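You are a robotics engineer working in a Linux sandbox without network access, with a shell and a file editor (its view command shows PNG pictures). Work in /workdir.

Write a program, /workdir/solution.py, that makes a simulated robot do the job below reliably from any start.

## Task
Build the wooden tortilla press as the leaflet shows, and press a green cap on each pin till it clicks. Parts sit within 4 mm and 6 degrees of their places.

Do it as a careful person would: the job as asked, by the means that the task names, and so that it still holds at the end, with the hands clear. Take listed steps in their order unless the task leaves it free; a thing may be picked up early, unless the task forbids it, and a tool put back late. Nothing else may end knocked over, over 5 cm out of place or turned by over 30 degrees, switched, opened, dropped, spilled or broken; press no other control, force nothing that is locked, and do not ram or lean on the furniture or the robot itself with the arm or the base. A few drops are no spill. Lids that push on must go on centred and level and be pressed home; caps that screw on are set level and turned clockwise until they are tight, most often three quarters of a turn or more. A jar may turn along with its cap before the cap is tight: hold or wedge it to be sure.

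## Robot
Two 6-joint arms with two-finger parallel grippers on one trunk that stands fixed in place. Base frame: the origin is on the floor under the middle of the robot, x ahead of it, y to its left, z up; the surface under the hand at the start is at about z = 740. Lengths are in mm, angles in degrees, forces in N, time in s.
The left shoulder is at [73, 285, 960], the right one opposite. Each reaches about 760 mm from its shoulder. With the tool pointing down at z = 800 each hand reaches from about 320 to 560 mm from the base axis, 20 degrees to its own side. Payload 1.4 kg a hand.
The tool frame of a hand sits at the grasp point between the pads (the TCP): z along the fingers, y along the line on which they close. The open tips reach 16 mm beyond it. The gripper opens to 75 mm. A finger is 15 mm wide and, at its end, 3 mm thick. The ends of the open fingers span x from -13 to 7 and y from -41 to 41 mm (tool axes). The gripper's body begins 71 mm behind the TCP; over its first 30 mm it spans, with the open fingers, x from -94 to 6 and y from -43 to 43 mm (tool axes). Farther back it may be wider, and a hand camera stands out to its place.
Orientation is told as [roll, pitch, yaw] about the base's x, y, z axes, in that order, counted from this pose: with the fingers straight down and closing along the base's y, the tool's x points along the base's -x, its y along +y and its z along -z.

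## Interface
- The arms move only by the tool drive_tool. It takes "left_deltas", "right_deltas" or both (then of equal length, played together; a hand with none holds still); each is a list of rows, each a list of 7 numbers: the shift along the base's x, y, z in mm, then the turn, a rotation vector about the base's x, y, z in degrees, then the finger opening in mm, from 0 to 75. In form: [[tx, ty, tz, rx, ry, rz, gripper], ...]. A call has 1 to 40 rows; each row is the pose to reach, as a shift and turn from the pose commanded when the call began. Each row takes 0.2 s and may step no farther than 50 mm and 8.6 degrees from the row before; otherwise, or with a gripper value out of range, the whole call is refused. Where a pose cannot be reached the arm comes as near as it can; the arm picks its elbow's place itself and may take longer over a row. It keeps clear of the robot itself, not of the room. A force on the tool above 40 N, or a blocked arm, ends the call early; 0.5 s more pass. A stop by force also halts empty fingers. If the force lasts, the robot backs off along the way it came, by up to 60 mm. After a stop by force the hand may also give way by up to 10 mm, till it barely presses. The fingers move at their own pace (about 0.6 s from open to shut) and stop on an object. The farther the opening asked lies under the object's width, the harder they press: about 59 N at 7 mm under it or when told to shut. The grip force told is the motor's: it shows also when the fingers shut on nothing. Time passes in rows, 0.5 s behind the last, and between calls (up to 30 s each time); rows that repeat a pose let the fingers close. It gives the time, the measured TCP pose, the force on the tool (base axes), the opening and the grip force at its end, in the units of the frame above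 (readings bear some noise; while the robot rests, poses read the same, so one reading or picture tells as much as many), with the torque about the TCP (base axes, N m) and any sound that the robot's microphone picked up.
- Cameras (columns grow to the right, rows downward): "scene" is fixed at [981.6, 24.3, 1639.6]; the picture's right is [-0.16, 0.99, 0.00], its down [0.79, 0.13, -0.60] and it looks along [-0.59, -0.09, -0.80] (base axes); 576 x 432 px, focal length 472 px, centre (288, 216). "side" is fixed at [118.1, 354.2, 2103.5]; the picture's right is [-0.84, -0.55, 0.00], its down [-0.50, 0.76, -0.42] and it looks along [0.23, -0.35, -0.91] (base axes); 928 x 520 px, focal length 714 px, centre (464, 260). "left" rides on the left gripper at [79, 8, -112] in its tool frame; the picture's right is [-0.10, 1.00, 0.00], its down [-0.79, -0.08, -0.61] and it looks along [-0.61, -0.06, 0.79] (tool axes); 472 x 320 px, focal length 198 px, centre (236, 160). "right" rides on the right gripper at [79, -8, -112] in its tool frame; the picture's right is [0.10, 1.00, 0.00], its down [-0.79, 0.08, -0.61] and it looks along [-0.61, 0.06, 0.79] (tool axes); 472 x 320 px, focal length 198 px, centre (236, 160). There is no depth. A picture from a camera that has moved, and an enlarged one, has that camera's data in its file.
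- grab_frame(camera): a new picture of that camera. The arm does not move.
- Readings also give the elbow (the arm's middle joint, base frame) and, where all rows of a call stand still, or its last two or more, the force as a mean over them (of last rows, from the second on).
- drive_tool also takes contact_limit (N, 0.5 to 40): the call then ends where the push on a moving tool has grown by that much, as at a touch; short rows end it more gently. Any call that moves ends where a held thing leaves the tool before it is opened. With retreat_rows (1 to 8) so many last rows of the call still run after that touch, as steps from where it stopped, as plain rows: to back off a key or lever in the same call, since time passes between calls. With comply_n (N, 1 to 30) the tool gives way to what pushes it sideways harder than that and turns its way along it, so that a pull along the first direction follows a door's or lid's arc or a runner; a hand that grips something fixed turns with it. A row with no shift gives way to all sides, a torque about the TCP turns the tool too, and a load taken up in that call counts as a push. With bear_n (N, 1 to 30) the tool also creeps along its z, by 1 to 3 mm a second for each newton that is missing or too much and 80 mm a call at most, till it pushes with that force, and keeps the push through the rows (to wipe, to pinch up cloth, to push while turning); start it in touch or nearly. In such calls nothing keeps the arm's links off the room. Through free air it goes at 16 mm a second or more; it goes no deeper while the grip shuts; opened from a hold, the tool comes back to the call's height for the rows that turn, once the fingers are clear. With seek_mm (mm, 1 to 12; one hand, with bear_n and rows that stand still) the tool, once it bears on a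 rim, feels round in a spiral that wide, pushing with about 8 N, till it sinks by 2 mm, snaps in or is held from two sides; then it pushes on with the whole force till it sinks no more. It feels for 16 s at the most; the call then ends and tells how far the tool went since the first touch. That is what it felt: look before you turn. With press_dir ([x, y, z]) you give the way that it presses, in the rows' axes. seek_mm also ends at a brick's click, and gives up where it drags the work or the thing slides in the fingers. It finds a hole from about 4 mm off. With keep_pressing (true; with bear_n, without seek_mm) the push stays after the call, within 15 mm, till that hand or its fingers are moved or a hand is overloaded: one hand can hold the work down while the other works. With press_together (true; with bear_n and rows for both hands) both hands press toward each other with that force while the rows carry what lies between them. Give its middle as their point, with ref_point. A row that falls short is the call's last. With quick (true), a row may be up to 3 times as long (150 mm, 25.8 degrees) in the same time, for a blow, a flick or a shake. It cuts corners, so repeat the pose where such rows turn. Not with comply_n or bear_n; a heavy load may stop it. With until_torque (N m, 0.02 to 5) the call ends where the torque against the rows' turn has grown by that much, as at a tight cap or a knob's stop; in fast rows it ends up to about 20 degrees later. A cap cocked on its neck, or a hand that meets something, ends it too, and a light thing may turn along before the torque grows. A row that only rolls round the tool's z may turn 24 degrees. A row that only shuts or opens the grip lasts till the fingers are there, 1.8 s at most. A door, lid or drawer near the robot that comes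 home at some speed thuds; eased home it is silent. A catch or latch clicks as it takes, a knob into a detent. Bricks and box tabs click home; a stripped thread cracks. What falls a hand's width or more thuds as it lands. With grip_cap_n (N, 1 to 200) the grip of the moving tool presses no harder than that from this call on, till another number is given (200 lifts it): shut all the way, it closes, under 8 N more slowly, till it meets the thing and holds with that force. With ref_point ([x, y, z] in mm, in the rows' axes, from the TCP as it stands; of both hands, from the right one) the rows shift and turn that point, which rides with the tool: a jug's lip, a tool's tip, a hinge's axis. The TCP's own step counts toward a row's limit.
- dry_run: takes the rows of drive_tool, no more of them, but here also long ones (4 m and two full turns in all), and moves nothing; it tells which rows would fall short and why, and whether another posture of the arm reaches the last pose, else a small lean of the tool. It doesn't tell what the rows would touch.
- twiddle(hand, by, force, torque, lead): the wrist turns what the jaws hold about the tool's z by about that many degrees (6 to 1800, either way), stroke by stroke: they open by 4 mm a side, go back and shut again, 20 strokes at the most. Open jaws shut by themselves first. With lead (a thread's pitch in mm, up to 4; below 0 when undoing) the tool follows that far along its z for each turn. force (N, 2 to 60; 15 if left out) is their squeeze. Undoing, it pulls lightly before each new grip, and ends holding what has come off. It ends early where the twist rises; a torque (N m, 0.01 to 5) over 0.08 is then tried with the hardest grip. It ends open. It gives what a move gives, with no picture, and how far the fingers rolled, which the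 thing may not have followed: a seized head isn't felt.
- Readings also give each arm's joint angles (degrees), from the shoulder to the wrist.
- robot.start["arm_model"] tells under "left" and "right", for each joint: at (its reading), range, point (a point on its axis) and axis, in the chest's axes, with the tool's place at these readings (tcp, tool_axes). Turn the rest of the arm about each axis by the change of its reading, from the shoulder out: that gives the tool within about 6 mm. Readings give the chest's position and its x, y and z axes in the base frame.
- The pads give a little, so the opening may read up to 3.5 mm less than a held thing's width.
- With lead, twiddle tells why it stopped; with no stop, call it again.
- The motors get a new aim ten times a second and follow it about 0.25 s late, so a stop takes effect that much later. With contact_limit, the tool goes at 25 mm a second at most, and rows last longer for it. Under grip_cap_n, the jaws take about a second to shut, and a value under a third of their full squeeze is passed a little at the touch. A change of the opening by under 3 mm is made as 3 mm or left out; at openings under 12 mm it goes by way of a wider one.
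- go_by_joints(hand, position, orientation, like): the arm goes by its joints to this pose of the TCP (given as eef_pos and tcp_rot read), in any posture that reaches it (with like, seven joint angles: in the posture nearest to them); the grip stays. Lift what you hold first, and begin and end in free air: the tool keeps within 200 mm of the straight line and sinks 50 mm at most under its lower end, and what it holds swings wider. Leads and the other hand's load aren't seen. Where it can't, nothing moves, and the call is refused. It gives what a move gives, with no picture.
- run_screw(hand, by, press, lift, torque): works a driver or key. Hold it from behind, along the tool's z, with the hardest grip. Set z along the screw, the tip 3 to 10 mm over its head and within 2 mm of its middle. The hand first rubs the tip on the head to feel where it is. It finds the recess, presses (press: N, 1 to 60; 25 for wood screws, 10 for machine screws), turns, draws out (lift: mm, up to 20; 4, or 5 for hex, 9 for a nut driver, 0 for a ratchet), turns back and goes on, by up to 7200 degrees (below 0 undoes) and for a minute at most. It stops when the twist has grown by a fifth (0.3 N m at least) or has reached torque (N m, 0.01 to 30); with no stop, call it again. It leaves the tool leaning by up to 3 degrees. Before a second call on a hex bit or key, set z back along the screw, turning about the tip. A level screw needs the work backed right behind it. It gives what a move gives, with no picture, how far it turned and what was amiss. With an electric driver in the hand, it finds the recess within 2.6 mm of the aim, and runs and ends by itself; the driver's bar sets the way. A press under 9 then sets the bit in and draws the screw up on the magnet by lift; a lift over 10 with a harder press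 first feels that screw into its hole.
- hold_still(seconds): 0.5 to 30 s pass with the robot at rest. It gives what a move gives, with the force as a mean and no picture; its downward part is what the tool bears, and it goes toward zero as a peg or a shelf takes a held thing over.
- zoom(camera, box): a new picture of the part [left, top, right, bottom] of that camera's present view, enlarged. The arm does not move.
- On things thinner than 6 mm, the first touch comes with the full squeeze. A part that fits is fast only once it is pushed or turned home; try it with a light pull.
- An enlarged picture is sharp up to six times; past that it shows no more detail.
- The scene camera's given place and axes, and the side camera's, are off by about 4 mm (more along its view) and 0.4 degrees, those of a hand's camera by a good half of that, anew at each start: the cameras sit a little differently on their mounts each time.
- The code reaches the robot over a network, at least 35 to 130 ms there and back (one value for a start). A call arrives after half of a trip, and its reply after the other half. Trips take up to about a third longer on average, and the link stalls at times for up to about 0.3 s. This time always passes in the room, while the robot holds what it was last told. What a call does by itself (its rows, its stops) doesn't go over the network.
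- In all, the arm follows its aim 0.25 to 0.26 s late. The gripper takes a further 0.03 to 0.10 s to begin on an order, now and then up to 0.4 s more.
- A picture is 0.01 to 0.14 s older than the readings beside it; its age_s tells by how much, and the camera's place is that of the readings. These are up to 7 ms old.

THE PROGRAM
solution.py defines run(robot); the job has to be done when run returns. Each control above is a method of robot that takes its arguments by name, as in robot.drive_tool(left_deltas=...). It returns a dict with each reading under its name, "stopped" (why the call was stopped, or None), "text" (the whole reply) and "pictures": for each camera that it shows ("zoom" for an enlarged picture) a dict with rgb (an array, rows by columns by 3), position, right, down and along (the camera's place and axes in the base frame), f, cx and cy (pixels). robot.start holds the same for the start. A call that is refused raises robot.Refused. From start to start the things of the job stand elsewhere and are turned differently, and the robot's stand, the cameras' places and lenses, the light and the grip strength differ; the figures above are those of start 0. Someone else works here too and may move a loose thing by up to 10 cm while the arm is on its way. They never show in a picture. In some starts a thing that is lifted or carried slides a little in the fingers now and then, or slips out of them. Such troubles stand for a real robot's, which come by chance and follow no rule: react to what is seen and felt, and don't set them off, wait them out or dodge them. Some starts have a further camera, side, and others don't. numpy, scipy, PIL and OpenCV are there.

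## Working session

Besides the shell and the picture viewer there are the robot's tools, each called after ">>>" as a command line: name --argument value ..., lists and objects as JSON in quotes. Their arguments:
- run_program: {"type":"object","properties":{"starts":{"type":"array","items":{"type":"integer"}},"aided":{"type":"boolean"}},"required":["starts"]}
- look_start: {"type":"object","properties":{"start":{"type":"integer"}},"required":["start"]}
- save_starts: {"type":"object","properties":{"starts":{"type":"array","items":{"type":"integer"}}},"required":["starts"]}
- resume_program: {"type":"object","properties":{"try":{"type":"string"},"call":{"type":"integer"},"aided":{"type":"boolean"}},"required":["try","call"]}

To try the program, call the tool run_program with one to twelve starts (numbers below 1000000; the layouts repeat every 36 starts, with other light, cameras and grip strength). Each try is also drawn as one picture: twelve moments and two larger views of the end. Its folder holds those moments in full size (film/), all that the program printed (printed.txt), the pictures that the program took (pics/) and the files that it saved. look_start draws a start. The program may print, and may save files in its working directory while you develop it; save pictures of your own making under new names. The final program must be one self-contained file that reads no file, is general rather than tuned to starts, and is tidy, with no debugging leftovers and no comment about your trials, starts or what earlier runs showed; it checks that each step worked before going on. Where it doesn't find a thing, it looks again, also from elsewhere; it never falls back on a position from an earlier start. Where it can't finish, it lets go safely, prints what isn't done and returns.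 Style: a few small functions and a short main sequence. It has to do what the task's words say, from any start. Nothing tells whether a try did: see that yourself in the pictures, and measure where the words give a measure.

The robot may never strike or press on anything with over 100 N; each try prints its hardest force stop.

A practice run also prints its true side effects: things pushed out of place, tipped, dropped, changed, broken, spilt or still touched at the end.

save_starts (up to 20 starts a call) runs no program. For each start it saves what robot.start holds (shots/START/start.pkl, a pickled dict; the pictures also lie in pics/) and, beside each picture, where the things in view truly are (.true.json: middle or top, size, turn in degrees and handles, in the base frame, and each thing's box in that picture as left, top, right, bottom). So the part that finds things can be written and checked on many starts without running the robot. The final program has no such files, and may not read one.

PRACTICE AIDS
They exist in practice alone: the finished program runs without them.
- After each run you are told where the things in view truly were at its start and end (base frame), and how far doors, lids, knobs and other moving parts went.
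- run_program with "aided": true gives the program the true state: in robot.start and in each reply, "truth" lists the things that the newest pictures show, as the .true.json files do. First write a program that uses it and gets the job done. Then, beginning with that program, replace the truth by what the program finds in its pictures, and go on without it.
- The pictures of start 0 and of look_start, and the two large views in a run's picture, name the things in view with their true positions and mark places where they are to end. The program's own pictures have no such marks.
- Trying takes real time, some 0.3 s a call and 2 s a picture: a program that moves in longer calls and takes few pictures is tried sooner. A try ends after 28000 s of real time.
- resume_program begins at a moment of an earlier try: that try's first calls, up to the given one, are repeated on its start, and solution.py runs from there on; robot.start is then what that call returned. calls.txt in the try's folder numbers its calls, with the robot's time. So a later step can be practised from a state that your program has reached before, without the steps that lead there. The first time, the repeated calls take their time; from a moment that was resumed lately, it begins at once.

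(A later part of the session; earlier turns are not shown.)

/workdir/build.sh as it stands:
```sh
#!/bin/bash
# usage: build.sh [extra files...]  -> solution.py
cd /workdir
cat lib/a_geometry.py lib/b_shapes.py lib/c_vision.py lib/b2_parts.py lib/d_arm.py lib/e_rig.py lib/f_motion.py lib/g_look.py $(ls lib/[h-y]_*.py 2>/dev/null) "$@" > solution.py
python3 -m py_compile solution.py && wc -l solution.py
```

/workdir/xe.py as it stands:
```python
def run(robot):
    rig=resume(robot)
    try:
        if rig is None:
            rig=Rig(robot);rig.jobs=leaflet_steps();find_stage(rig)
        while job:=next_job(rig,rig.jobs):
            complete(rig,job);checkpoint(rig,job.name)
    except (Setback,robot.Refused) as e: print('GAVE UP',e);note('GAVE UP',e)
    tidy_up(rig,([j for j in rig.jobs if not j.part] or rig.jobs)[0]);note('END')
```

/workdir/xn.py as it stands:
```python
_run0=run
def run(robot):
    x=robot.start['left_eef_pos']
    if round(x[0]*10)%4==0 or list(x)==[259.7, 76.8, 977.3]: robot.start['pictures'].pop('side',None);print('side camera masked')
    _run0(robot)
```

```bash
cd /workdir && cat lib/i_survey.py lib/j_plan.py lib/k_jobs.py
```

```text
TABLE = (-260, -900, -100), (600, 500, -12)
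LAUNDRY = ((-200, -700, -12), (22, -478, 32)), ((100, -700, -12), (280, -475, 42))
KEEP_OUT = ((-260, -700, 0), (200, 450, 105)), ((130, -400, 0), (500, 400, 140)), ((220, -400, 0), (500, 400, 260))


def find_stage(rig):
    """Finds the board and the bed with the fixed cameras, and places these cameras by them."""
    places, yaws = grid(np.arange(300, 700, 6), np.arange(-400, 400, 6), [752]), spin(Z, np.arange(-8, 9, 1.5))
    for swing in (0, -35, 20):
        rig.drive({arm: steps(arm, arm.aim, PARKED + (swing, 0, 0, 0, 0, 0)) for arm in rig.arms})
        views, trials = [rig.snap(camera) for camera in rig.fixed], []
        for view in views:
            for T in candidates([view], [], rig.stage, yaws, places, 6, 3):
                trial = Body('stage', rig.stage.shape, T, spread((6, 6, 3), (0.4, 0.4, 1)))
                share, count = agreement(fit([view], [trial], [trial]), trial)
                trials.append(((share - 0.45) * count, pose([*trial.T[:2, 3], 752], rotvec(trial.T) * Z)))
        merit, rig.stage.local = best_of(trials)
        if merit > 30:
            middle = rig.stage.T[:3, 3]
            rig.fixed = [v.camera for v in views if take_bearings(rig, [v, rig.snap(v.camera, middle, 400)])]
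            rig.table, rig.laundry = rig.furniture = [Body('', Shape(boxes, pitch=999), rig.stage.T) for boxes in ([TABLE], LAUNDRY)]
            return
    raise Setback('the press bed is not to be seen')


def survey(rig):
    """Views of the whole work place."""
    spots = carry(rig.stage.T, [(-60, -250, 0), (-60, 0, 0), (-60, 250, 0)])
    views = [rig.snap(camera, spot, 520) for camera in rig.fixed for spot in spots]
    for arm, spots in ((rig.right, [(0, -100), (-130, -130), (-130, -370), (100, -400), (120, -150)]),
                       (rig.left, [(0, 60), (-140, 120), (0, 290), (130, 60)])):
        for x, y in spots:
            views += overview(rig, carry(rig.stage.T, [(x, y, 20)])[0], 250, arms=[arm])
        park(rig, arm)
    return views


def find_parts(rig):
    """Finds the parts whose places are not known, keeping high above them, then settles which way round they lie."""
    def missing():
        return [part for part in rig.parts if part.local is None]

    views, rig.keep_out = [], [Body('anything', Shape(KEEP_OUT, pitch=999), rig.stage.T)]
    try:
        for part in missing():
            if part.hunches:
                locate(rig, part, part.hunches[0][:3, 3], (140, 140), sides=SIDES[:3])
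        for sides in ((), SIDES[:1], SIDES[1:]):
            views += survey(rig) if missing() else []
            for part in missing():
                middle, reach = ((260, 0, 0), (100, 250)) if part.name == 'leaflet' else ((0, -50, 0), (240, 480))
                locate(rig, part, carry(rig.stage.T, [middle])[0], reach, views, sides)
    finally:
        rig.keep_out = []
    for part in rig.placed():
        if part.unsure and not missing():
            make_sure(rig, part)
    if lost := missing():
        rig.parts.sort(key=lambda part: part not in lost)
        for part in rig.parts:
            if not part.fitted and not rig.holder(part):
                part.local, part.hunches = None, []
        raise Setback(f'the {lost[0].name} is not to be found')


# ---------------------------------------------------------------- planning

BACK = pose(-45 * Z)  # where the tool stands before it takes hold and after it lets go
LIFT = 45 * Z
HARDEST_PUSH = 28
TENON = 21.5  # the width that a grip across a post's lower end may meet instead of the post's own
SLACK = 13  # by which the fingers open wider than what they take
# tool poses that point away from the shoulder, with a corner of the fingertips at the origin
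POKES = spin(Z, np.array([0, 0, 180])) @ spin(Y, np.array([142, 134, 212])) @ pose([(-7, 0, -16), (-7, 0, -16), (7, 0, -16)])


@dataclasses.dataclass
class Move:
    """A part is taken with a grip and brought to a pose, which is its seat or a place to change hands.

    With a skew the hand comes turned by that angle, and the closing fingers swing the part round.
    """
    cost: float
    part: Part
    arm: Arm
    grip: np.ndarray
    width: float
    skew: float
    target: np.ndarray
    final: bool


def swung(poses, centres, angle):
    """The pose(s) turned about the vertical through the centre(s)."""
    return pose(centres) @ spin(Z, angle) @ pose(-centres) @ poses


def skewed(tools, angle):
    return swung(tools, (tools @ PINCH)[..., :3, 3], angle)


def opening(width, skew=0):
    return float(min(75, width + SLACK + 0.85 * abs(skew)))


def reach_costs(rig, tools, floors, ways_out):
    """For each pose of a part, each arm and each grip: how hard it is to hold it there, to come and to go."""
    corners = np.vstack([grid(*box.T) for box in gripper_shape(40).boxes])
    possible = (tools[..., 2, :3] @ corners.T).min(-1) + tools[..., 2, 3] > floors[:, None]
    costs = np.full((len(tools), 2, tools.shape[1]), np.inf)
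    for side, arm in enumerate(rig.arms):
        stages = tools, tools @ BACK, moved(tools, ways_out[:, None])
        costs[:, side][possible] = sum(arm.strain(arm.solve(T[possible])) for T in stages) / 2
    return costs


def push_costs(arm, tools, point, force):
    """How far the soft joints must aim beyond each tool pose to push with the force at the point; infinite if too far."""
    q, costs = arm.solve(tools), np.full(tools.shape[:-2], np.inf)
    reached = np.isfinite(arm.strain(q))
    if reached.any():
        aims = q[reached] + arm.give(q[reached], force, inv(tools[reached]) @ pose(point))
        possible = np.minimum(aims - LOWER - (0, 0, 15, 0, 0, 0), UPPER - aims).min(-1) > 3
        costs[reached] = np.where(possible, norm((arm.ideal_tool(aims) - tools[reached])[:, :3, 3], axis=1) / 50, np.inf)
    return costs


def crowding(rig, arm, part, tool, width, way_out, skew=0):
    """A cost that rises as the room for the arm runs out when it holds the part with the tool at that pose."""
    things = [thing for thing in rig.things() if thing is not part]
    shut = arm.solve(moved(tool, np.outer((0, 0.2, 0.5, 1), way_out))), width
    wide = arm.solve(np.array([tool, tool @ pose(-20 * Z), tool @ BACK])), opening(width, skew)
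    room = min(min(clearance(arm.solids(*way), things).min(),
                   room_from_robot(arm, *way).min() / 2 + (1.5 if arm.held is part else -0.5)) for way in (shut, wide))
    if skew:
        room = min(room, clearance(arm.solids(*wide), [part]).min() - 1)
        if not lies_free(rig, part, swung(part.T, (tool @ PINCH)[:3, 3], skew)):
            return np.inf
    return 1.5 / (room + 1) if room > -0.3 else np.inf


def hindrance(rig, job, arm, tool, width):
    """A cost for a hand that waits before the job's place where it cannot see its fingertips, or bars the other arm."""
    hit = first_hit((tool @ arm.mount)[:3, 3], (tool @ PINCH)[None, :3, 3], [part for part in rig.parts if part.fitted], -4)
    room = clearance(job.helpers, arm.solids(arm.solve(tool), width), 27.0).max() if job.helpers else 27
    return 6 * (hit[0] < 1) + 2 * (27 - room)


def lies_free(rig, part, T):
    return not sunk(part.shape, T, [rig.stage] + [other for other in rig.placed() if other is not part], 3)


def resting_places(rig, part, turns, count):
    """Poses in which the part can be put down on the board or the bed, clear of the rest."""
    holder, draw = rig.holder(part), np.random.default_rng(rig.setbacks)
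    upside = -holder.grasp()[2, :3] if holder else part.T[2, :3]
    rests = [max(rest @ turns, key=lambda T: T[2, :3] @ upside) for rest in part.rests]
    places = carry(rig.stage.T, draw.uniform((-190, -370, 0), (70, 370, 0), (4000, 3)))
    places[:, 2] = floor_under(places, [rig.stage])
    poses = pose(places, np.outer(draw.uniform(0, 360, 4000), Z)) @ draw.choice(rests, 4000)
    feet = carry(poses, part.shape.middle + part.shape.half * grid(*[(-0.7, 0.7)] * 3))
    poses = poses[(np.abs(floor_under(feet.reshape(-1, 3), [rig.stage]).reshape(-1, 8) - places[:, 2:]) < 1).all(1)]
    poses = poses[clearance([Body('', part.shape, moved(poses, 6 * Z))], [rig.stage]) > 5]
    return poses[clearance([Body('', part.shape, poses)], [p for p in rig.placed() if p is not part]) > 12][:count]


def cheapest_chain(costs, seats):
    """The cheapest list of (pose, arm, grip) from the first pose to a seat, by way of the other poses."""
    onward = np.where(seats, 0, np.inf)
    for _ in range(3):
        carried = (costs + onward[:, None, None]).min(0)
        onward = np.where(seats, 0, 3 + (costs + carried).min((1, 2)))
        onward[0] = np.inf
    carried, chain, at = (costs + onward[:, None, None]).min(0), [], 0
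    while not seats[at] and np.isfinite((costs[at] + carried).min()) and len(chain) < 8:
        side, grip = np.unravel_index((costs[at] + carried).argmin(), carried.shape)
        chain += [(at, side, grip), (at := (costs[:, side, grip] + onward).argmin(), side, grip)]
    return chain if seats[at] else []


def plan(rig, part, job, stopovers, skew):
    """The first move of the cheapest way to bring the part to its seat, with so many places to change hands at."""
    holder, seats = rig.holder(part), job.seats(rig)
    grips, widths = part.grips, part.widths
    extras = part.costs + np.random.default_rng(rig.setbacks).uniform(0, 0.4 * rig.setbacks, len(grips))
    if holder:
        grips, widths, extras = np.r_[grips, [inv(holder.grasp()) @ pose(-2.5 * Z)]], np.r_[widths, holder.width], np.r_[extras, 0]
    poses = np.concatenate([[part.T], seats, resting_places(rig, part, job.turns, stopovers)])
    is_seat = np.isin(np.arange(len(poses)) - 1, range(len(seats)))
    tools, floors = poses[:, None] @ grips, floor_under(poses[:, :3, 3], [rig.stage] + rig.furniture)
    ways_out = np.where(is_seat[:, None], job.way_out(rig, poses), LIFT)
    tools[0], floors[0], ways_out[0] = skewed(tools[0], skew), -np.inf, job.lift(rig, part)
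    costs, checked = reach_costs(rig, tools, floors, ways_out) + extras / 2 + 0.5, set()
    costs[is_seat] += job.left(rig, seats)[:, None, None] / 7
    if job.name == 'cap':
        side = int(job.place[1] < 0)
        costs[is_seat, side] += push_costs(rig.arms[side], tools[is_seat], seats[0, :3, 3], HARDEST_PUSH * job.way)
        costs[is_seat, 1 - side] = np.inf
    if holder:
        checked.add(start := (0, rig.arms.index(holder), len(grips) - 1))
        costs[0], costs[start] = np.inf, 0
    while len(checked) < 800 and (chain := cheapest_chain(costs, is_seat)):
        if checked.issuperset(chain):
            at, side, grip = chain[1]
            cost = sum(costs[link] + 1.5 for link in chain) + abs(skew) / 8
            note('plan', part.name, cost, skew, [(int(a), int(s), int(g)) for a, s, g in chain], len(checked))
            return Move(cost, part, rig.arms[side], grips[grip], widths[grip], skew, poses[at], is_seat[at])
        for at, side, grip in set(chain) - checked:
            costs[at, side, grip] += crowding(rig, rig.arms[side], part, tools[at, grip], widths[grip], ways_out[at],
                                              skew * (at == 0)) - 0.5
            if is_seat[at] and np.isfinite(costs[at, side, grip]):
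                costs[at, side, grip] += hindrance(rig, job, rig.arms[side], moved(tools[at, grip], ways_out[at]), widths[grip])
        checked.update(chain)
    return None


def best_move(rig, parts, job):
    """The cheapest first move for any of the parts: direct if that is easy, with a skew if nothing else will do."""
    for stopovers, skews in ((0, [0]), (300, [0]), (300, [-15, 15, -25, 25]), (300, [-35, 35, -43, 43])):
        moves = [move for part in parts for skew in skews if (move := plan(rig, part, job, stopovers, skew))]
        best = min(moves, key=lambda move: move.cost, default=None)
        if best and (stopovers or best.cost < 7 + 2 * abs(job.way[0])):
            return best
    return None


def best_drag(rig, posts, job):
    """For posts that no grip can take: the arm, the post, the tool's pose in its hole, and the shift that helps most."""
    offers = []
    for arm, post, heading, length in itertools.product(rig.arms, posts, np.arange(0, 360, 30), (30, 50)):
        start, shift = post.T, length * spin(Z, heading)[:3, 0]
        hole = carry(start, post.shape.hole)[0] + 7 * Z
        x, y, _ = hole - arm.stand[:3, 3]
        tools = pose(hole, np.arctan2(y, x) / RAD * Z) @ POKES
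        tools = [T for T in tools if np.isfinite(arm.strain(arm.solve(np.array([T, moved(T, shift), T @ BACK])))).all()
                 and crowding(rig, arm, post, T, 0, shift) < np.inf]
        if tools and abs(start[2, 0]) > 0.8 and lies_free(rig, post, moved(start, shift)):
            post.local = moved(start, shift)
            move = best_move(rig, [post], job)
            offers.append((-move.cost if move else RANDOM.random() - 99, arm, post, inv(start) @ tools[0], shift))
            post.local = start
    if not offers:
        raise Setback(f'no way to take the {job.name}')
    return best_of(offers)[1:]


# ---------------------------------------------------------------- the steps of the leaflet

@dataclasses.dataclass
class Job:
    """One part's place in the press, in the bed's frame."""
    name: str
    place: tuple
    turns: np.ndarray  # the turns that leave the part as it was
    way: np.ndarray  # along which it goes in
    depth: float  # how far it goes from first touch to its place
    lead: tuple  # its point that goes in first
    leeway: tuple  # how far it may be off its place, in mm and degrees
    hosts: tuple = ()  # the jobs whose parts take this one
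    helpers: tuple = ()  # the other arm's solids, at each of the postures in which it can help
    part: Part = None

    def seat(self, rig):
        shifts = [carry(host.part.T - rig.stage.T @ pose(host.place), host.part.shape.hole)[0] for host in self.hosts]
        return moved(rig.stage.T @ pose(self.place), sum(shifts, STILL) / max(1, len(shifts)))

    def supports(self, rig):
        """The parts that take this one, taken to be nearer their seats till measured anew; a pin may roll and slide out."""
        for host in self.hosts:
            seat, slack = host.seat(rig), np.abs(host.way) * X
            miss = gap(seat, host.part.T)
            host.part.local = nudge(seat, miss * (1 + np.r_[slack * (miss[0] < 0), slack]) / 2)
            host.part.cov = spread(0.55 + 0.6 * slack, 0.7 + 2 * slack)
        return [host.part for host in self.hosts]

    def seats(self, rig):
        """Poses at which the hand may let go; a pin may be left short of its place, to be pushed home by its head."""
        if not self.way[0]:
            return self.seat(rig) @ self.turns
        shorts = np.outer((3, 17) if self.name == 'pin' else [3], -self.way)
        return (self.seat(rig) @ pose(shorts[:, None], np.outer(np.arange(0, 360, 15), X))).reshape(-1, 4, 4)

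    def left(self, rig, poses):
        """How far a part at the pose(s) still has to go in."""
        return (self.seat(rig) - poses)[..., :3, 3] @ rig.stage.T[:3, :3] @ self.way

    def way_out(self, rig, poses):
        return np.multiply.outer(self.left(rig, poses) - self.depth - 12, rig.stage.T[:3, :3] @ self.way)

    def lift(self, rig, part):
        """The shift that frees a part once it is gripped."""
        return self.way_out(rig, part.T) if self.engages(rig, part) else LIFT

    def nearest_turn(self, rig, part):
        return self.turns[norm(gap(self.seat(rig), part.T @ self.turns)[:, 3:], axis=1).argmin()]

    def miss(self, rig, part):
        """Shift and turn from the place to the part."""
        return gap(self.seat(rig), part.T @ self.nearest_turn(rig, part)) * (1, 1, 1, 1 - abs(self.way[0]), 1, 1)

    def candidates(self, rig):
        loose = [part for part in rig.placed() if part.name == self.name and not part.fitted]
        return [part for part in loose if rig.holder(part) or self.engages(rig, part)] or loose

    def check(self, rig):
        """Whether the step is done: a part sits free in the place, or a cap has clicked onto its pin."""
        for part in self.candidates(rig) if self.part is None else ():
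            sits = (np.abs(self.miss(rig, part)) <= self.leeway).all()
            if self.engages(rig, part): note('  miss', self.name, self.miss(rig, part))
            if not rig.holder(part) and (rig.clicked() and self.engages(rig, part) if self.name == 'cap' else sits):
                self.part, part.fitted, part.local = part, True, part.T @ self.nearest_turn(rig, part)
        return self.part is not None

    def engages(self, rig, part):
        miss = self.miss(rig, part)
        return norm(np.cross(miss[:3], self.way)) < 10 and abs(miss[:3] @ self.way) < self.depth and norm(miss[3:]) < 15


def leaflet_steps():
    half, eighth = spin(Z, np.array([0, 180])), spin(X, np.arange(0, 360, 45))
    posts = [Job(name, (x, y, 4.2 + height / 2), half, -Z, 23.8, (0, 0, -height / 2), (2.5, 2.5, 1.5, 4, 4, 4))
             for x in (21.8, -21.8) for name, y, height in (('tall post', -112, 99.8), ('short post', 112, 74.6))]
    tall, short = posts[::2], posts[1::2]
    lid = Job('lid', (0, 0, 28), half[:1], -Z, 29.3, (0, 112, 33.6), (2.5, 2.2, 2.2, 2, 2, 2), short)
    lever = Job('lever', (0, 11.5, 86), spin(Y, np.array([0, 180])), -Z, 30, (0, -123.5, 0), (2.5, 2.2, 2.2, 2, 4, 2), tall)
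    pins = [Job('pin', (-0.8, y, z), eighth, X, 72, (44, 0, 0), (3, 3, 3, 5, 5, 5), hosts)
            for y, z, hosts in ((112, 61.3, short), (-112, 86.3, tall))]
    caps = [Job('cap', (40.2, *pin.place[1:]), eighth, -X, 12.3, (-9.3, 0, 0), pin.leeway, [pin]) for pin in pins[::-1]]
    return [*posts, lid, pins[0], lever, pins[1], *caps]
```

```bash
cd /workdir && cat lib/l_handle.py lib/m_cap.py lib/n_main.py lib/z_run.py
```

```text
# ---------------------------------------------------------------- handling

def slippage(arm):
    """How far the held part may have slid and swung between the fingers."""
    axes = np.kron(np.eye(2), arm.grasp()[:3, :3])
    return axes.T @ spread((2.5, 0.7, 2.5), (0.8, 4, 0.8)) @ axes


def pick(rig, move, way_out):
    arm, part = move.arm, move.part
    park(rig, rig.other(arm))
    arm.grip, rig.busy = opening(move.width, move.skew), part
    travel(rig, arm, arm.solve(skewed(part.T @ move.grip, move.skew) @ BACK))
    confirm(rig, arm, part, spread(2.5, 2.5))
    tool = skewed(part.T @ move.grip, move.skew)
    settle(rig, arm, tool @ BACK, HERE, (6, 3, 15, 4, 4, 4))
    glide(rig, arm, tool)
    settle(rig, arm, tool, HERE, (1.5, 1.2, 1.2, 1.5, 1.5, 1.5))
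    note('  arrive', gap(tool, arm.tool))
    set_grip(rig, arm, 0)
    note('  width', arm.width)
    if not min(move.width, TENON) - 4 < arm.width < move.width + 4:
        raise Setback(f'the fingers missed the {part.name}')
    part.local = arm.tool @ inv(nudge(move.grip, gap(tool, arm.tool) * (1, 0, 1, 0, 1, 0)))
    part.attach(arm.camera)
    arm.held, part.cov = part, spread(1, 0.7)
    glide(rig, arm, moved(arm.tool, way_out), pace=7)
    confirm(rig, arm, part, slippage(arm) * (1 + abs(move.skew) / 10))


def release(rig, arm):
    """Lets the support take what the hand holds, opens the fingers and draws them back."""
    part, arm.held = arm.held, None
    rig.drive({arm: np.linspace(arm.aim, arm.q, 3)[1:]})
    if part:
        part.attach(None)
    tool = arm.tool
    if arm.grip == 0:
        set_grip(rig, arm, arm.width + SLACK * (arm.width > 3) + 0.1)
    glide(rig, arm, tool @ BACK)


def put_down(rig, arm, target):
    part = arm.held
    travel(rig, arm, arm.solve(moved(target, 25 * Z) @ inv(arm.grasp())))
    confirm(rig, arm, part, slippage(arm))
    glide(rig, arm, moved(target, 3 * Z), arm.grasp())
    settle(rig, arm, moved(target, 3 * Z), arm.grasp(), (3, 3, 3, 1, 1, 1))
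    glide(rig, arm, moved(part.T, (target[2, 3] - part.T[2, 3] - 1.5) * Z), arm.grasp(), pace=2)
    release(rig, arm)
    confirm(rig, arm, part, spread(2, 2))


def set_aside(rig, job, arm):
    """Puts down what the arm holds on a free place that it can reach; if need be, lets go just above it."""
    part, grip = arm.held, inv(arm.grasp())
    places = resting_places(rig, part, job.turns, 600)
    for T in np.vstack([moved(places, height * Z) for height in (0, 10, 25)]):
        if np.isfinite(arm.strain(arm.solve(T @ grip))) and crowding(rig, arm, part, T @ grip, arm.width, LIFT) < 1.5:
            return put_down(rig, arm, T)
    raise Setback(f'no place to put the {part.name} down')


def drag(rig, arm, post, tool, shift):
    """Draws a lying post along with a fingertip in its hole."""
    park(rig, rig.other(arm))
    arm.grip, rig.busy = 0.0, post
    travel(rig, arm, arm.solve(post.T @ tool @ BACK))
    confirm(rig, arm, post, spread(2.5, 2.5))
    hole = post.T @ tool @ PINCH
    glide(rig, arm, moved(hole, 4 * Z), PINCH)
    settle(rig, arm, moved(hole, 3 * Z), PINCH, [1.5] * 6)
    glide(rig, arm, hole, PINCH, -4 * Z, 1)
    glide(rig, arm, moved(hole, shift), PINCH, 1.6 * unit(shift) - 4 * Z, 3)
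    post.local = moved(post.T, ((arm.tool @ PINCH - hole)[:3, 3]) * (1, 1, 0))
    glide(rig, arm, arm.tool @ BACK)
    confirm(rig, arm, post, spread(4, 8))


def bring(rig, job):
    """Takes a part to the job's place, changing the grip on the way where that is needed."""
    parts = job.candidates(rig)
    for _ in range(8):
        move = best_move(rig, parts, job)
        parts = [move.part] if move else parts
        if move is None and (arm := rig.holder(parts[0])):
            set_aside(rig, job, arm)
        elif move is None:
            drag(rig, *best_drag(rig, [part for part in parts if 'post' in part.name], job))
        elif not move.arm.held:
            pick(rig, move, job.lift(rig, move.part))
        elif move.final:
            return move
        else:
            put_down(rig, move.arm, move.target)
    raise Setback(f'no good grip on the {job.name}')


class Fitting:
    """A held part on its way into a job's place; its tip is the point that goes in first."""

    def __init__(self, rig, job, move):
        self.rig, self.arm, self.job = rig, move.arm, job
        self.turn = pose(turn=rotvec(inv(job.seat(rig)) @ move.target))
        self.way, self.long = rig.stage.T[:3, :3] @ job.way, move.part.shape.half.max() > 80
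        self.within = np.r_[0.6 + 0.9 * np.abs(job.way), [0.45 if self.long else 1] * 3]

    def goal(self, left):
        return moved(self.job.seat(self.rig) @ self.turn @ pose(self.job.lead), -left * self.way)

    def tip(self):
        return self.arm.grasp() @ pose(self.job.lead)

    def offset(self):
        return (self.goal(0) - self.arm.tool @ self.tip())[:3, 3]

    def left(self):
        return self.offset() @ self.way

    def hover(self):
        travel(self.rig, self.arm, self.arm.solve(self.goal(self.job.depth + 12) @ inv(self.tip())))

    def look(self, doubt):
        confirm(self.rig, self.arm, self.arm.held, doubt, self.goal(self.job.depth)[:3, 3], self.job.supports(self.rig))

    def advance(self, aside, force, end):
        """Goes on in short steps till the part is in or catches."""
        while (before := self.left()) > end:
            target = moved(self.goal(max(before - 7.5, -0.5 if self.long else -1.5)), aside)
            if before > self.job.depth - 1:
                creep(self.rig, self.arm, target, self.tip(), self.within, force)
            else:
                glide(self.rig, self.arm, target, self.tip(), force, 2)
            if self.long and before > self.job.depth - 6:
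                self.look(slippage(self.arm) / 4)
            note('    step', gap(self.goal(0), self.arm.tool @ self.tip()))
            if before - self.left() < min(2, before - end) or norm(np.cross(self.offset(), self.way)) > 3.5:
                return

    def sideways(self):
        """How far a long part, which nothing guides lengthwise, is off its place."""
        if self.long:
            self.look(slippage(self.arm) / 4)
        note('    sideways', self.offset())
        return self.long * abs(self.offset() @ self.rig.stage.T[:3, 1])

    def insert(self, end, tries):
        """Lines the part up and slides it in till that much is left; where it catches, backs off, looks and tries again."""
        rig, arm, left = self.rig, self.arm, self.job.depth
        self.look(slippage(arm))
        for stalls in range(tries):
            ahead = np.clip(left, 0, self.job.depth) + (4 if self.long else 2.7)
            glide(rig, arm, self.goal(ahead), self.tip(), pace=3)
            self.look(slippage(arm) / 9)
            aside = np.cross(self.way, RANDOM.normal(0, 0.2 * min(stalls, 5), 3)) * (left > 3.5)
            settle(rig, arm, moved(self.goal(ahead), aside), self.tip(), self.within)
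            note('  lined up', gap(self.goal(0), arm.tool @ self.tip()), aside)
            self.advance(aside, self.way * min(stalls, 5) * (ahead < self.job.depth and not self.long), end)
            if (left := self.left()) < end + 1.5 and self.sideways() < 1.3 + 0.08 * stalls:
                return
        raise Setback(f'the {arm.held.name} does not go in')


# ---------------------------------------------------------------- pushing hard

DEEP_GRIPS = grips(Y, X, 20, [-44 * X], range(-50, 51, 10), 12) + grips(Y, -Z, 20, [-41 * X], range(-40, 41, 10), 5)
HEAD_GRIPS = all_round(DEEP_GRIPS, X, 10), all_round(grips(Y, -Z, 20, [-41 * X], range(-50, 51, 5), 3), X, 5)
RACK_GRIPS = grips(X, -Z, 44, np.outer((-110, -70, -15, 0, 15), Y), range(-60, 61, 10), 10)
NEARER = np.array([-50, -66, 0])  # where the board goes when the right arm cannot reach the far pin


def firm_holds(rig, arm, part, ways, force):
    """Those ways to grip a part for which the arm has room and reach; first come the best for a push with the force."""
    holds, width = np.array([way[0] for way in ways]), ways[0][1]
    tools = part.T @ holds
    costs = push_costs(arm, tools, part.T[:3, 3], force) + arm.strain(arm.solve(tools)) + arm.strain(arm.solve(tools @ BACK))
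    for k in np.argsort(costs)[:np.isfinite(costs).sum()]:
        if crowding(rig, arm, part, tools[k], width, STILL) < 0.7 + 0.3 * rig.setbacks:
            yield holds[k]


def pin_holds(rig, arm, pin):
    for ways in HEAD_GRIPS:
        yield from firm_holds(rig, arm, pin, ways, HARDEST_PUSH * rig.stage.T[:3, 0])


def take_hold(rig, arm, tool, width):
    """Eases the open fingers round a thing that must not be disturbed, and shuts them."""
    glide(rig, arm, tool @ pose(-18 * Z))
    settle(rig, arm, tool @ pose(-18 * Z), HERE, (1.5, 1.5, 2, 2, 2, 2))
    glide(rig, arm, tool, pace=3)
    settle(rig, arm, tool, HERE, (1.5, 1, 1.5, 2, 2, 2))
    set_grip(rig, arm, 0)
    note('  width', arm.width, gap(tool, arm.tool))
    if abs(arm.width - width) > 4:
        raise Setback('the fingers missed their hold')


def pulse(force):
    return np.interp((1, 2, 3, 4, 4, 4, 4, 3, 2, 1, 0), (0, 4), (min(force, 8), force))


def push(rig, forces, *hands):
    """Has the hands, each given by its arm, posture, way to push and tip, push with one force after the other."""
    aims = {arm: q + arm.give(q, np.outer(forces, way), tip) for arm, q, way, tip in hands}
    rig.drive({arm: np.clip(path, LOWER + 3, UPPER - 3) for arm, path in aims.items()})


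def follow_board(rig, most):
    """Measures where the board has got to, by that shift at most; what stands on it has come along."""
    stage, before, trials = rig.stage, rig.stage.T, []
    riders = [part for part in rig.placed() if not rig.holder(part) and floor_under(part.T[None, :3, 3], [stage])[0] > 0]
    views = [rig.snap(camera, before[:3, 3], 600) for camera in rig.fixed]
    for shift in np.linspace(most, STILL, 1 + int(norm(most) / 8)):
        stage.local, stage.cov = moved(before, shift), spread((7, 7, 0.01), (0.01, 0.01, 1.5))
        trials.append((agreement(fit(views, [stage], [stage], [stage] + rig.placed()), stage)[0], stage.local))
    stage.local = best_of(trials)[1]
    note('  board', gap(rig.table.T, stage.T), most, best_of(trials)[0])
    for part in riders:
        part.local = stage.T @ inv(before) @ part.T


def take_rack(rig, way):
    """Grips the board's rack with the fingers trailing, so that a pull that way keeps them on it; returns arm and hold."""
    rack, offers = Body('rack', None, rig.stage.T @ pose((45, -210, 13.8))), []
    for arm in (arm for arm in rig.arms if not arm.held):
        for hold in firm_holds(rig, arm, rack, RACK_GRIPS, HARDEST_PUSH * way):
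            postures = arm.solve(moved(tool := rack.T @ hold, np.outer((0, 40, 80, 100), way)))
            if np.isfinite(arm.strain(postures)).all() and clearance(arm.solids(postures, 44), [rig.laundry]).min() > 25:
                offers.append((hold[1, 3] / 600 - tool[:3, 2] @ way, arm, tool))
    if not offers:
        raise Setback('no way to take the board')
    _, arm, tool = best_of(offers)
    note('rack', arm.name, inv(rack.T) @ tool[:, 3], tool[:3, 2])
    park(rig, rig.other(arm))
    arm.grip = opening(44)
    travel(rig, arm, arm.solve(tool @ BACK))
    observe(rig, rig.glance(arm, tool[:3, 3], 250))
    take_hold(rig, arm, tool, 35)
    return arm, inv(rig.stage.T) @ tool


def slide_board(rig, shift):
    """Draws the work board along in short tugs, till it lies that far from where it was at first."""
    def to_go():
        return carry(rig.table.T, [shift])[0] - rig.stage.T[:3, 3]

    if norm(to_go()) < 28:
        return
    way, force, step = unit(to_go()), 15, 0
    arm, hold = take_rack(rig, way)
    while (left := to_go() @ way) > max(6, step / 2) and force < HARDEST_PUSH + 6:
        before = arm.tool
        try:
            push(rig, pulse(force), (arm, arm.solve(moved(rig.stage.T @ hold, 8 * way - 2 * Z)), way, HERE))
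        finally:
            follow_board(rig, (arm.tool - before)[:3, 3] * (1, 1, 0))
        note('  slide', force, left, gap(rig.stage.T @ hold, arm.tool))
        step = left - to_go() @ way
        force += 1.5 * (step < 4)
    release(rig, arm)
    follow_board(rig, STILL)


def make_room(rig, job):
    """Notes where the hand can be that backs a cap's pin, after sliding the board nearer if a hand is short of reach."""
    arm, pin, job.helpers = rig.arms[job.place[1] > 0], job.hosts[0].part, ()
    if (arm is rig.right and len(list(pin_holds(rig, arm, pin))) < 12) or not best_move(rig, job.candidates(rig), job):
        slide_board(rig, NEARER)
    if not (holds := list(pin_holds(rig, arm, pin))):
        raise Setback('no way to back the pin')
    job.helpers = arm.solids(arm.solve(pin.T @ holds), opening(20))


def brace(rig, job, pin, arms):
    """Takes the job's pin by its head from the front, and slides it home; returns the arm, and the pin's pose in it."""
    for arm, hold in ((arm, hold) for arm in arms for hold in pin_holds(rig, arm, pin)):
        postures = arm.solve(pin.T @ hold @ np.array([HERE, BACK]))
        if clearance(arm.solids(postures, opening(20)), rig.other(arm).solids()).min() > 25:
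            break
    else:
        raise Setback('no way to back the pin')
    arm.grip = opening(20)
    note('brace', arm.name, (pin.T @ hold)[:3, 2], (pin.T @ hold)[:3, 1], postures[0])
    travel(rig, arm, postures[1])
    confirm(rig, arm, pin, spread(1.5, 1.5))
    take_hold(rig, arm, pin.T @ hold, 20)
    tip = inv(arm.tool) @ pin.T
    glide(rig, arm, moved(pin.T, rig.stage.T[:3, 0] * (3 + job.left(rig, pin.T))), tip, pace=2)
    pin.local = arm.tool @ tip
    return arm, tip


def press(fitting, other, backing):
    """Gives cap and pin ever harder pushes against each other till the cap clicks, and eases off again."""
    rig, arm, backer = fitting.rig, fitting.arm, (other, other.solve(other.tool), -1.05 * fitting.way, backing)

    def squeeze(forces):
        push(rig, forces, (arm, arm.solve(fitting.goal(fitting.left()) @ inv(fitting.tip())), fitting.way, fitting.tip()), backer)
        note('    push', max(forces), gap(fitting.goal(0), arm.tool @ fitting.tip()), rig.clicked())

    for force in range(4, HARDEST_PUSH + 5, 2):
        squeeze(pulse(force))
        if rig.clicked():
            break
    squeeze((6, 4, 2, 0))
    if not rig.clicked():
        raise Setback('the cap does not click')


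# ---------------------------------------------------------------- the job

def fit_part(rig, job):
    """Fetches a part and puts it in the job's place; a cap is pressed on while the other hand backs its pin."""
    if job.name == 'cap':
        make_room(rig, job)
    move = bring(rig, job)
    fitting = Fitting(rig, job, move)
    fitting.hover()
    if job.name == 'cap':
        other, backing = brace(rig, job.hosts[0], job.hosts[0].part, [rig.other(move.arm)])
        fitting.insert(4, 5)
        press(fitting, other, backing)
        release(rig, move.arm)
        release(rig, other)
    else:
        fitting.insert(max(0.8, job.left(rig, move.target) - 2.5), 12)
        release(rig, move.arm)
    confirm(rig, move.arm, move.part, spread(1.5, 1.5), None, job.supports(rig))


def push_home(rig, job):
    """Slides a pin home that is through both posts but stands out."""
    for pin in job.candidates(rig):
        if pin.name == 'pin' and not rig.holder(pin) and job.engages(rig, pin) and job.left(rig, pin.T) < 24:
            for arm in rig.arms:
                park(rig, arm)
            arm, _ = brace(rig, job, pin, rig.arms[::-1] if job.place[1] > 0 else rig.arms)
            rig.busy = pin
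            release(rig, arm)
            confirm(rig, arm, pin, spread(2.5, 2.5), None, job.supports(rig))


def draw_back(rig, job, arm):
    """Gets a hand out of the work, with the part that it still holds, unless that is a cap which has clicked."""
    if arm.held and arm.width > 5 and not (job.name == 'cap' and rig.clicked()):
        if job.engages(rig, arm.held):
            glide(rig, arm, moved(arm.tool, job.way_out(rig, arm.held.T)))
    elif arm.held or clearance(arm.solids(arm.q[None]), rig.things())[0] < 6:
        release(rig, arm)


def recover(rig, job):
    """After a setback, frees the hands, and has the part looked for again that they were busy with."""
    for arm in sorted(rig.arms, key=lambda arm: arm.held is None):
        draw_back(rig, job, arm)
    part = rig.busy
    if part and (arm := rig.holder(part)):
        park(rig, rig.other(arm))
        remeasure(rig, arm, part, 3 * slippage(arm))
    elif part:
        for arm in rig.arms:
            rise(rig, arm)
        part.hunches = [part.T, job.seat(rig) @ inv(job.nearest_turn(rig, part))]
        part.local = rig.busy = None


def complete(rig, job):
    """Does one step of the leaflet; after a setback, tries again in another way."""
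    rig.heard, rig.busy = [], None
    for rig.setbacks in range(10):
        try:
            note('JOB', job.name, job.place, rig.setbacks)
            rig.laundry.local = moved(rig.table.T, -10 * max(0, rig.setbacks - 2) * Z)
            if rig.setbacks:
                recover(rig, job)
            find_parts(rig)
            for action in (push_home, fit_part, push_home):
                if not job.check(rig):
                    action(rig, job)
            if job.check(rig):
                return
        except (Setback, rig.robot.Refused, ValueError) as trouble:
            note('SETBACK', trouble, *([__import__('traceback').format_exc()] if isinstance(trouble, ValueError) else []))
            print(f'{job.name}: {trouble}')
    raise Setback(f'the {job.name} could not be fitted')


def next_job(rig, jobs):
    """The next step of the leaflet; of the posts, those that stand upright go first."""
    left = [job for job in jobs if job.part is None]
    easy = [job for job in left if 'post' in job.name and any(abs(part.T[2, 2]) > 0.9 for part in job.candidates(rig))]
    return (easy or left or [None])[0]


def stand_clear(rig, job):
    """Frees the hands and takes them away from the work."""
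    for arm in rig.arms * 3:
        with contextlib.suppress(Setback, rig.robot.Refused, ValueError):
            draw_back(rig, job, arm)
            if arm.held:
                set_aside(rig, job, arm)
            park(rig, arm)


def tidy_up(rig, job):
    """Slides the board back, if it has been moved, and leaves the hands clear."""
    for rig.setbacks in range(4):
        stand_clear(rig, job)
        with contextlib.suppress(Setback, rig.robot.Refused, ValueError):
            slide_board(rig, STILL)
    stand_clear(rig, job)


def run(robot):
    rig, jobs = Rig(robot), leaflet_steps()
    try:
        find_stage(rig)
        while job := next_job(rig, jobs):
            complete(rig, job)
    except (Setback, robot.Refused) as trouble:
        print(f'Stopped: {trouble}.')
    left = [job for job in jobs if job.part is None]
    if rig.stage.local is not None:
        tidy_up(rig, (left or jobs)[0])
    print('Not fitted: ' + ', '.join(job.name for job in left) if left else 'The press is built, and both caps clicked.')
```

```bash
cd /workdir && ./build.sh xe.py xn.py devlog.py && cat devlog.py && grep -n CHECKPOINT runs/048_start157/notes.txt | head -30; grep -n CHECKPOINT runs/048_start155/notes.txt | head
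```

```text
2043 solution.py
import pickle as _pickle,sys as _sys,types as _types,os as _os,copy as _copy
class _Logged:
    def __init__(s,r):
        s._r=r;s.start=r.start;s.Refused=r.Refused;s._f=open('log.pkl','wb');_pickle.dump(s._pack(r.start),s._f);s.calls=0
    def _pack(s,d):
        d=dict(d)
        if d.get('pictures'): d['pictures']={k:dict(p,rgb=None) for k,p in d['pictures'].items()}
        return d
    def __getattr__(s,n):
        def call(**k):
            s.calls+=1;_calls[0]=s.calls
            try: r=getattr(s._r,n)(**k)
            except s._r.Refused as e:
                _pickle.dump((n,k,str(e)),s._f);s._f.flush();raise
            _pickle.dump((n,k,s._pack(r)),s._f);s._f.flush();return r
        return call
_notes=[None];_calls=[0]
def note(*a):
    if _notes[0] is None: _notes[0]=open(globals().get('NOTES','notes.txt'),'w')
    with np.printoptions(precision=1,suppress=True,linewidth=250): print(_calls[0],*[round(float(x),2) if isinstance(x,(float,np.floating)) else x for x in a],file=_notes[0],flush=True)
_G=globals()
def upgrade(a):
    if len(a.errors)==39: return
    fr=a.frames(np.array([0,20,90,70,90,0]),a.stand);J=a.jacobian(fr,pose(fr[-1][:3,3]))[:3];A=np.eye(39);A[36:,:6]=-J;A[24:27,:6]=J;A[24:27,36:]=-np.eye(3)
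    a.errors=A@np.r_[a.errors[:36],0,0,0];a.cov=A@block_diag(a.cov[:36,:36],np.diag(DOUBTS[36:]**2))@A.T;a.predict()
class _P(_pickle.Pickler):
    def persistent_id(s,o):
        if isinstance(o,type) and _G.get(o.__name__) is o and o.__name__ in('Rig','Arm','Body','Part','Shape','Job','View'): return o.__name__
        if isinstance(o,_Logged) or type(o).__name__=='Replay': return 'None'
    def reducer_override(s,o):
        if type(o).__name__ in('Rig','Arm','Body','Part','Shape','Job','View'): return object.__new__,(type(o),),o.__dict__
        return NotImplemented
class _U(_pickle.Unpickler):
    def persistent_load(s,n): return _G.get(n)
def _key(r): return '%.1f_%.1f_%.1f'%(r['time'],r['left_eef_pos'][0],r['right_eef_pos'][0])
def checkpoint(rig,tag):
    if type(rig.robot).__name__=='Replay': rig.robot.hold_still(seconds=.5);return
    r=rig.robot.hold_still(seconds=.5);rig.calls=rig.robot.calls
    lenses=rig.lenses;rig.lenses={k:dict(p,rgb=np.zeros(p['rgb'].shape,np.uint8)[:,:,:1]) for k,p in lenses.items()}
    import gzip
    with gzip.open(f'ck_{_key(r)}.pkl','wb') as f: _P(f).dump(rig)
    rig.lenses=lenses;note('CHECKPOINT',tag,r['time'])
def resume(robot):
    import glob,gzip
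    if robot.start['time']<.3: return None
    rig=_U(gzip.open(min(sorted(glob.glob('/workdir/runs/*/ck_*.pkl'))[::-1],key=lambda f:np.abs(np.array(f.split('ck_')[1][:-4].split('_'),float)-np.array(_key(robot.start).split('_'),float))@(5,1,1)))).load();rig.robot=robot;robot.calls=_calls[0]=rig.calls
    for p,q in zip(rig.parts,make_parts()): p.__dict__.update({k:v for k,v in q.__dict__.items() if k not in('local','cov','parent','hunches','unsure','fitted')})
    for p in rig.parts: p.__dict__.setdefault('unsure',False);p.__dict__.setdefault('hunches',[]);p.__dict__.setdefault('fitted',any(j.part is p for j in rig.jobs))
    rig.__dict__.setdefault('keep_out',[])
    for a in rig.arms:
        a.__dict__.setdefault('adrift',False)
        upgrade(a)
    rig.table,rig.laundry=rig.furniture=[Body('',Shape(b,pitch=999),rig.furniture[0].T) for b in([TABLE],LAUNDRY)]
    jobs=leaflet_steps()
    for j in jobs: j.part=next(o.part for o in rig.jobs if o.place==j.place)
    rig.jobs=jobs
    return rig
_run=run
def run(robot): _run(robot if type(robot).__name__=='Replay' else _Logged(robot))
37:83 CHECKPOINT tall post 124.8
58:118 CHECKPOINT short post 166.0
78:152 CHECKPOINT tall post 206.7
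98:187 CHECKPOINT short post 250.8
129:249 CHECKPOINT lid 307.0
158:291 CHECKPOINT pin 363.1
481:994 CHECKPOINT lever 961.3
558:1169 CHECKPOINT pin 1156.1
42:89 CHECKPOINT tall post 142.5
65:128 CHECKPOINT short post 194.1
90:162 CHECKPOINT tall post 243.7
```

>>> resume_program --try "048_start155" --call 162 --aided true

```text
start 155: the program ran to its end; ended at 984 s after 483 calls; force stops 0; side effects: none; picture: runs/050_start155/film.png
truly, at the start (base frame, mm): short post middle [339.0, -207.0, 789.0], turned -14.0 degrees; short post middle [695.0, -513.0, 747.0], turned -141.0 degrees; tall post middle [347.0, -300.0, 802.0], turned -132.0 degrees; tall post middle [655.0, -299.0, 790.0], turned -130.0 degrees; press lid middle [570.0, 212.0, 775.0], turned 10.0 degrees; press lever middle [391.0, 92.0, 764.0], turned 93.0 degrees; hinge pin middle [485.0, -305.0, 762.0], turned -90.0 degrees; hinge pin middle [485.0, -375.0, 762.0], turned -90.0 degrees; pin cap middle [386.0, -305.0, 762.0], turned -90.0 degrees; pin cap middle [386.0, -375.0, 762.0], turned -90.0 degrees; tortilla press work board middle [477.0, -95.0, 753.0], turned -90.0 degrees; press bed middle [542.0, -95.0, 766.0], turned -90.0 degrees; folded teal t-shirt middle [463.0, -668.0, 771.0], turned -89.0 degrees; folded white t-shirt middle [461.0, -665.0, 750.0], turned -91.0 degrees
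truly, at the end (base frame, mm): short post middle [564.0, 17.0, 793.0], turned 90.0 degrees; short post middle [521.0, 17.0, 793.0], turned -90.0 degrees; tall post middle [564.0, -207.0, 806.0], turned -90.0 degrees; tall post middle [521.0, -207.0, 806.0], turned -90.0 degrees; press lid middle [542.0, -72.0, 803.0], turned -90.0 degrees; press lever middle [543.0, -85.0, 838.0], turned -90.0 degrees; hinge pin middle [541.0, -208.0, 838.0], turned -90.0 degrees; hinge pin middle [542.0, 18.0, 812.0], turned -90.0 degrees; pin cap middle [583.0, -208.0, 838.0], turned -90.0 degrees; pin cap middle [583.0, 18.0, 812.0], turned -90.0 degrees; folded teal t-shirt middle [463.0, -668.0, 771.0], turned -89.0 degrees; folded white t-shirt middle [461.0, -665.0, 750.0], turned -91.0 degrees
```

```bash
cd /workdir && grep -E "SETBACK|CHECKPOINT|GAVE|STOPPED|restless|board|TEXT" runs/050_start155/notes.txt | cut -c1-200; cat runs/050_start155/printed.txt | head
```

```text
237 CHECKPOINT short post 356.8
288 CHECKPOINT lid 427.4
331 CHECKPOINT pin 488.4
416   restless [-1.9  1.3 -0.1]
471 CHECKPOINT lever 674.8
512 CHECKPOINT pin 729.0
555 TEXT ['heard: snap']
566 CHECKPOINT cap 831.6
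632 TEXT ['heard: snap']
643 CHECKPOINT cap 973.5
```

>>> resume_program --try "048_start157" --call 291 --aided true

```text
start 157: the program ran to its end; ended at 756 s after 259 calls; force stops 0; side effects: none; picture: runs/051_start157/film.png
truly, at the start (base frame, mm): short post middle [333.0, -228.0, 789.0], turned -10.0 degrees; short post middle [291.0, 108.0, 789.0], turned -151.0 degrees; tall post middle [379.0, 146.0, 802.0], turned 86.0 degrees; tall post middle [281.0, -170.0, 802.0], turned -97.0 degrees; press lid middle [529.0, 434.0, 775.0], turned 159.0 degrees; press lever middle [279.0, 283.0, 764.0], turned -91.0 degrees; hinge pin middle [435.0, -55.0, 762.0], turned -90.0 degrees; hinge pin middle [435.0, -125.0, 762.0], turned -90.0 degrees; pin cap middle [336.0, -55.0, 762.0], turned -90.0 degrees; pin cap middle [336.0, -125.0, 762.0], turned -90.0 degrees; tortilla press work board middle [427.0, 155.0, 753.0], turned -90.0 degrees; folded teal t-shirt middle [413.0, -418.0, 771.0], turned -89.0 degrees; press bed middle [492.0, 155.0, 766.0], turned -90.0 degrees; folded white t-shirt middle [411.0, -415.0, 750.0], turned -91.0 degrees; yellow t-shirt middle [660.0, -401.0, 768.0], its own corners (two of the hem, then the upper outer ends) [[597.0, -383.0, 742.0], [625.0, -470.0, 742.0], [656.0, -497.0, 741.0], [616.0, -319.0, 741.0]], the middle of its top edge [760.0, -422.0, 742.0], 20% lying open
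truly, at the end (base frame, mm): short post middle [471.0, 266.0, 793.0], turned 91.0 degrees; short post middle [514.0, 267.0, 793.0], turned -90.0 degrees; tall post middle [516.0, 43.0, 806.0], turned 90.0 degrees; tall post middle [472.0, 42.0, 806.0], turned -90.0 degrees; press lid middle [493.0, 177.0, 803.0], turned -90.0 degrees; press lever middle [493.0, 164.0, 838.0], turned -89.0 degrees; hinge pin middle [493.0, 42.0, 838.0], turned -90.0 degrees; hinge pin middle [491.0, 266.0, 812.0], turned -89.0 degrees; pin cap middle [533.0, 267.0, 812.0], turned -89.0 degrees; pin cap middle [535.0, 42.0, 838.0], turned -90.0 degrees; folded teal t-shirt middle [413.0, -418.0, 771.0], turned -89.0 degrees; folded white t-shirt middle [411.0, -415.0, 750.0], turned -91.0 degrees; tortilla press work board middle [427.0, 155.0, 753.0], turned -90.0 degrees; press bed middle [493.0, 155.0, 766.0], turned -90.0 degrees
```

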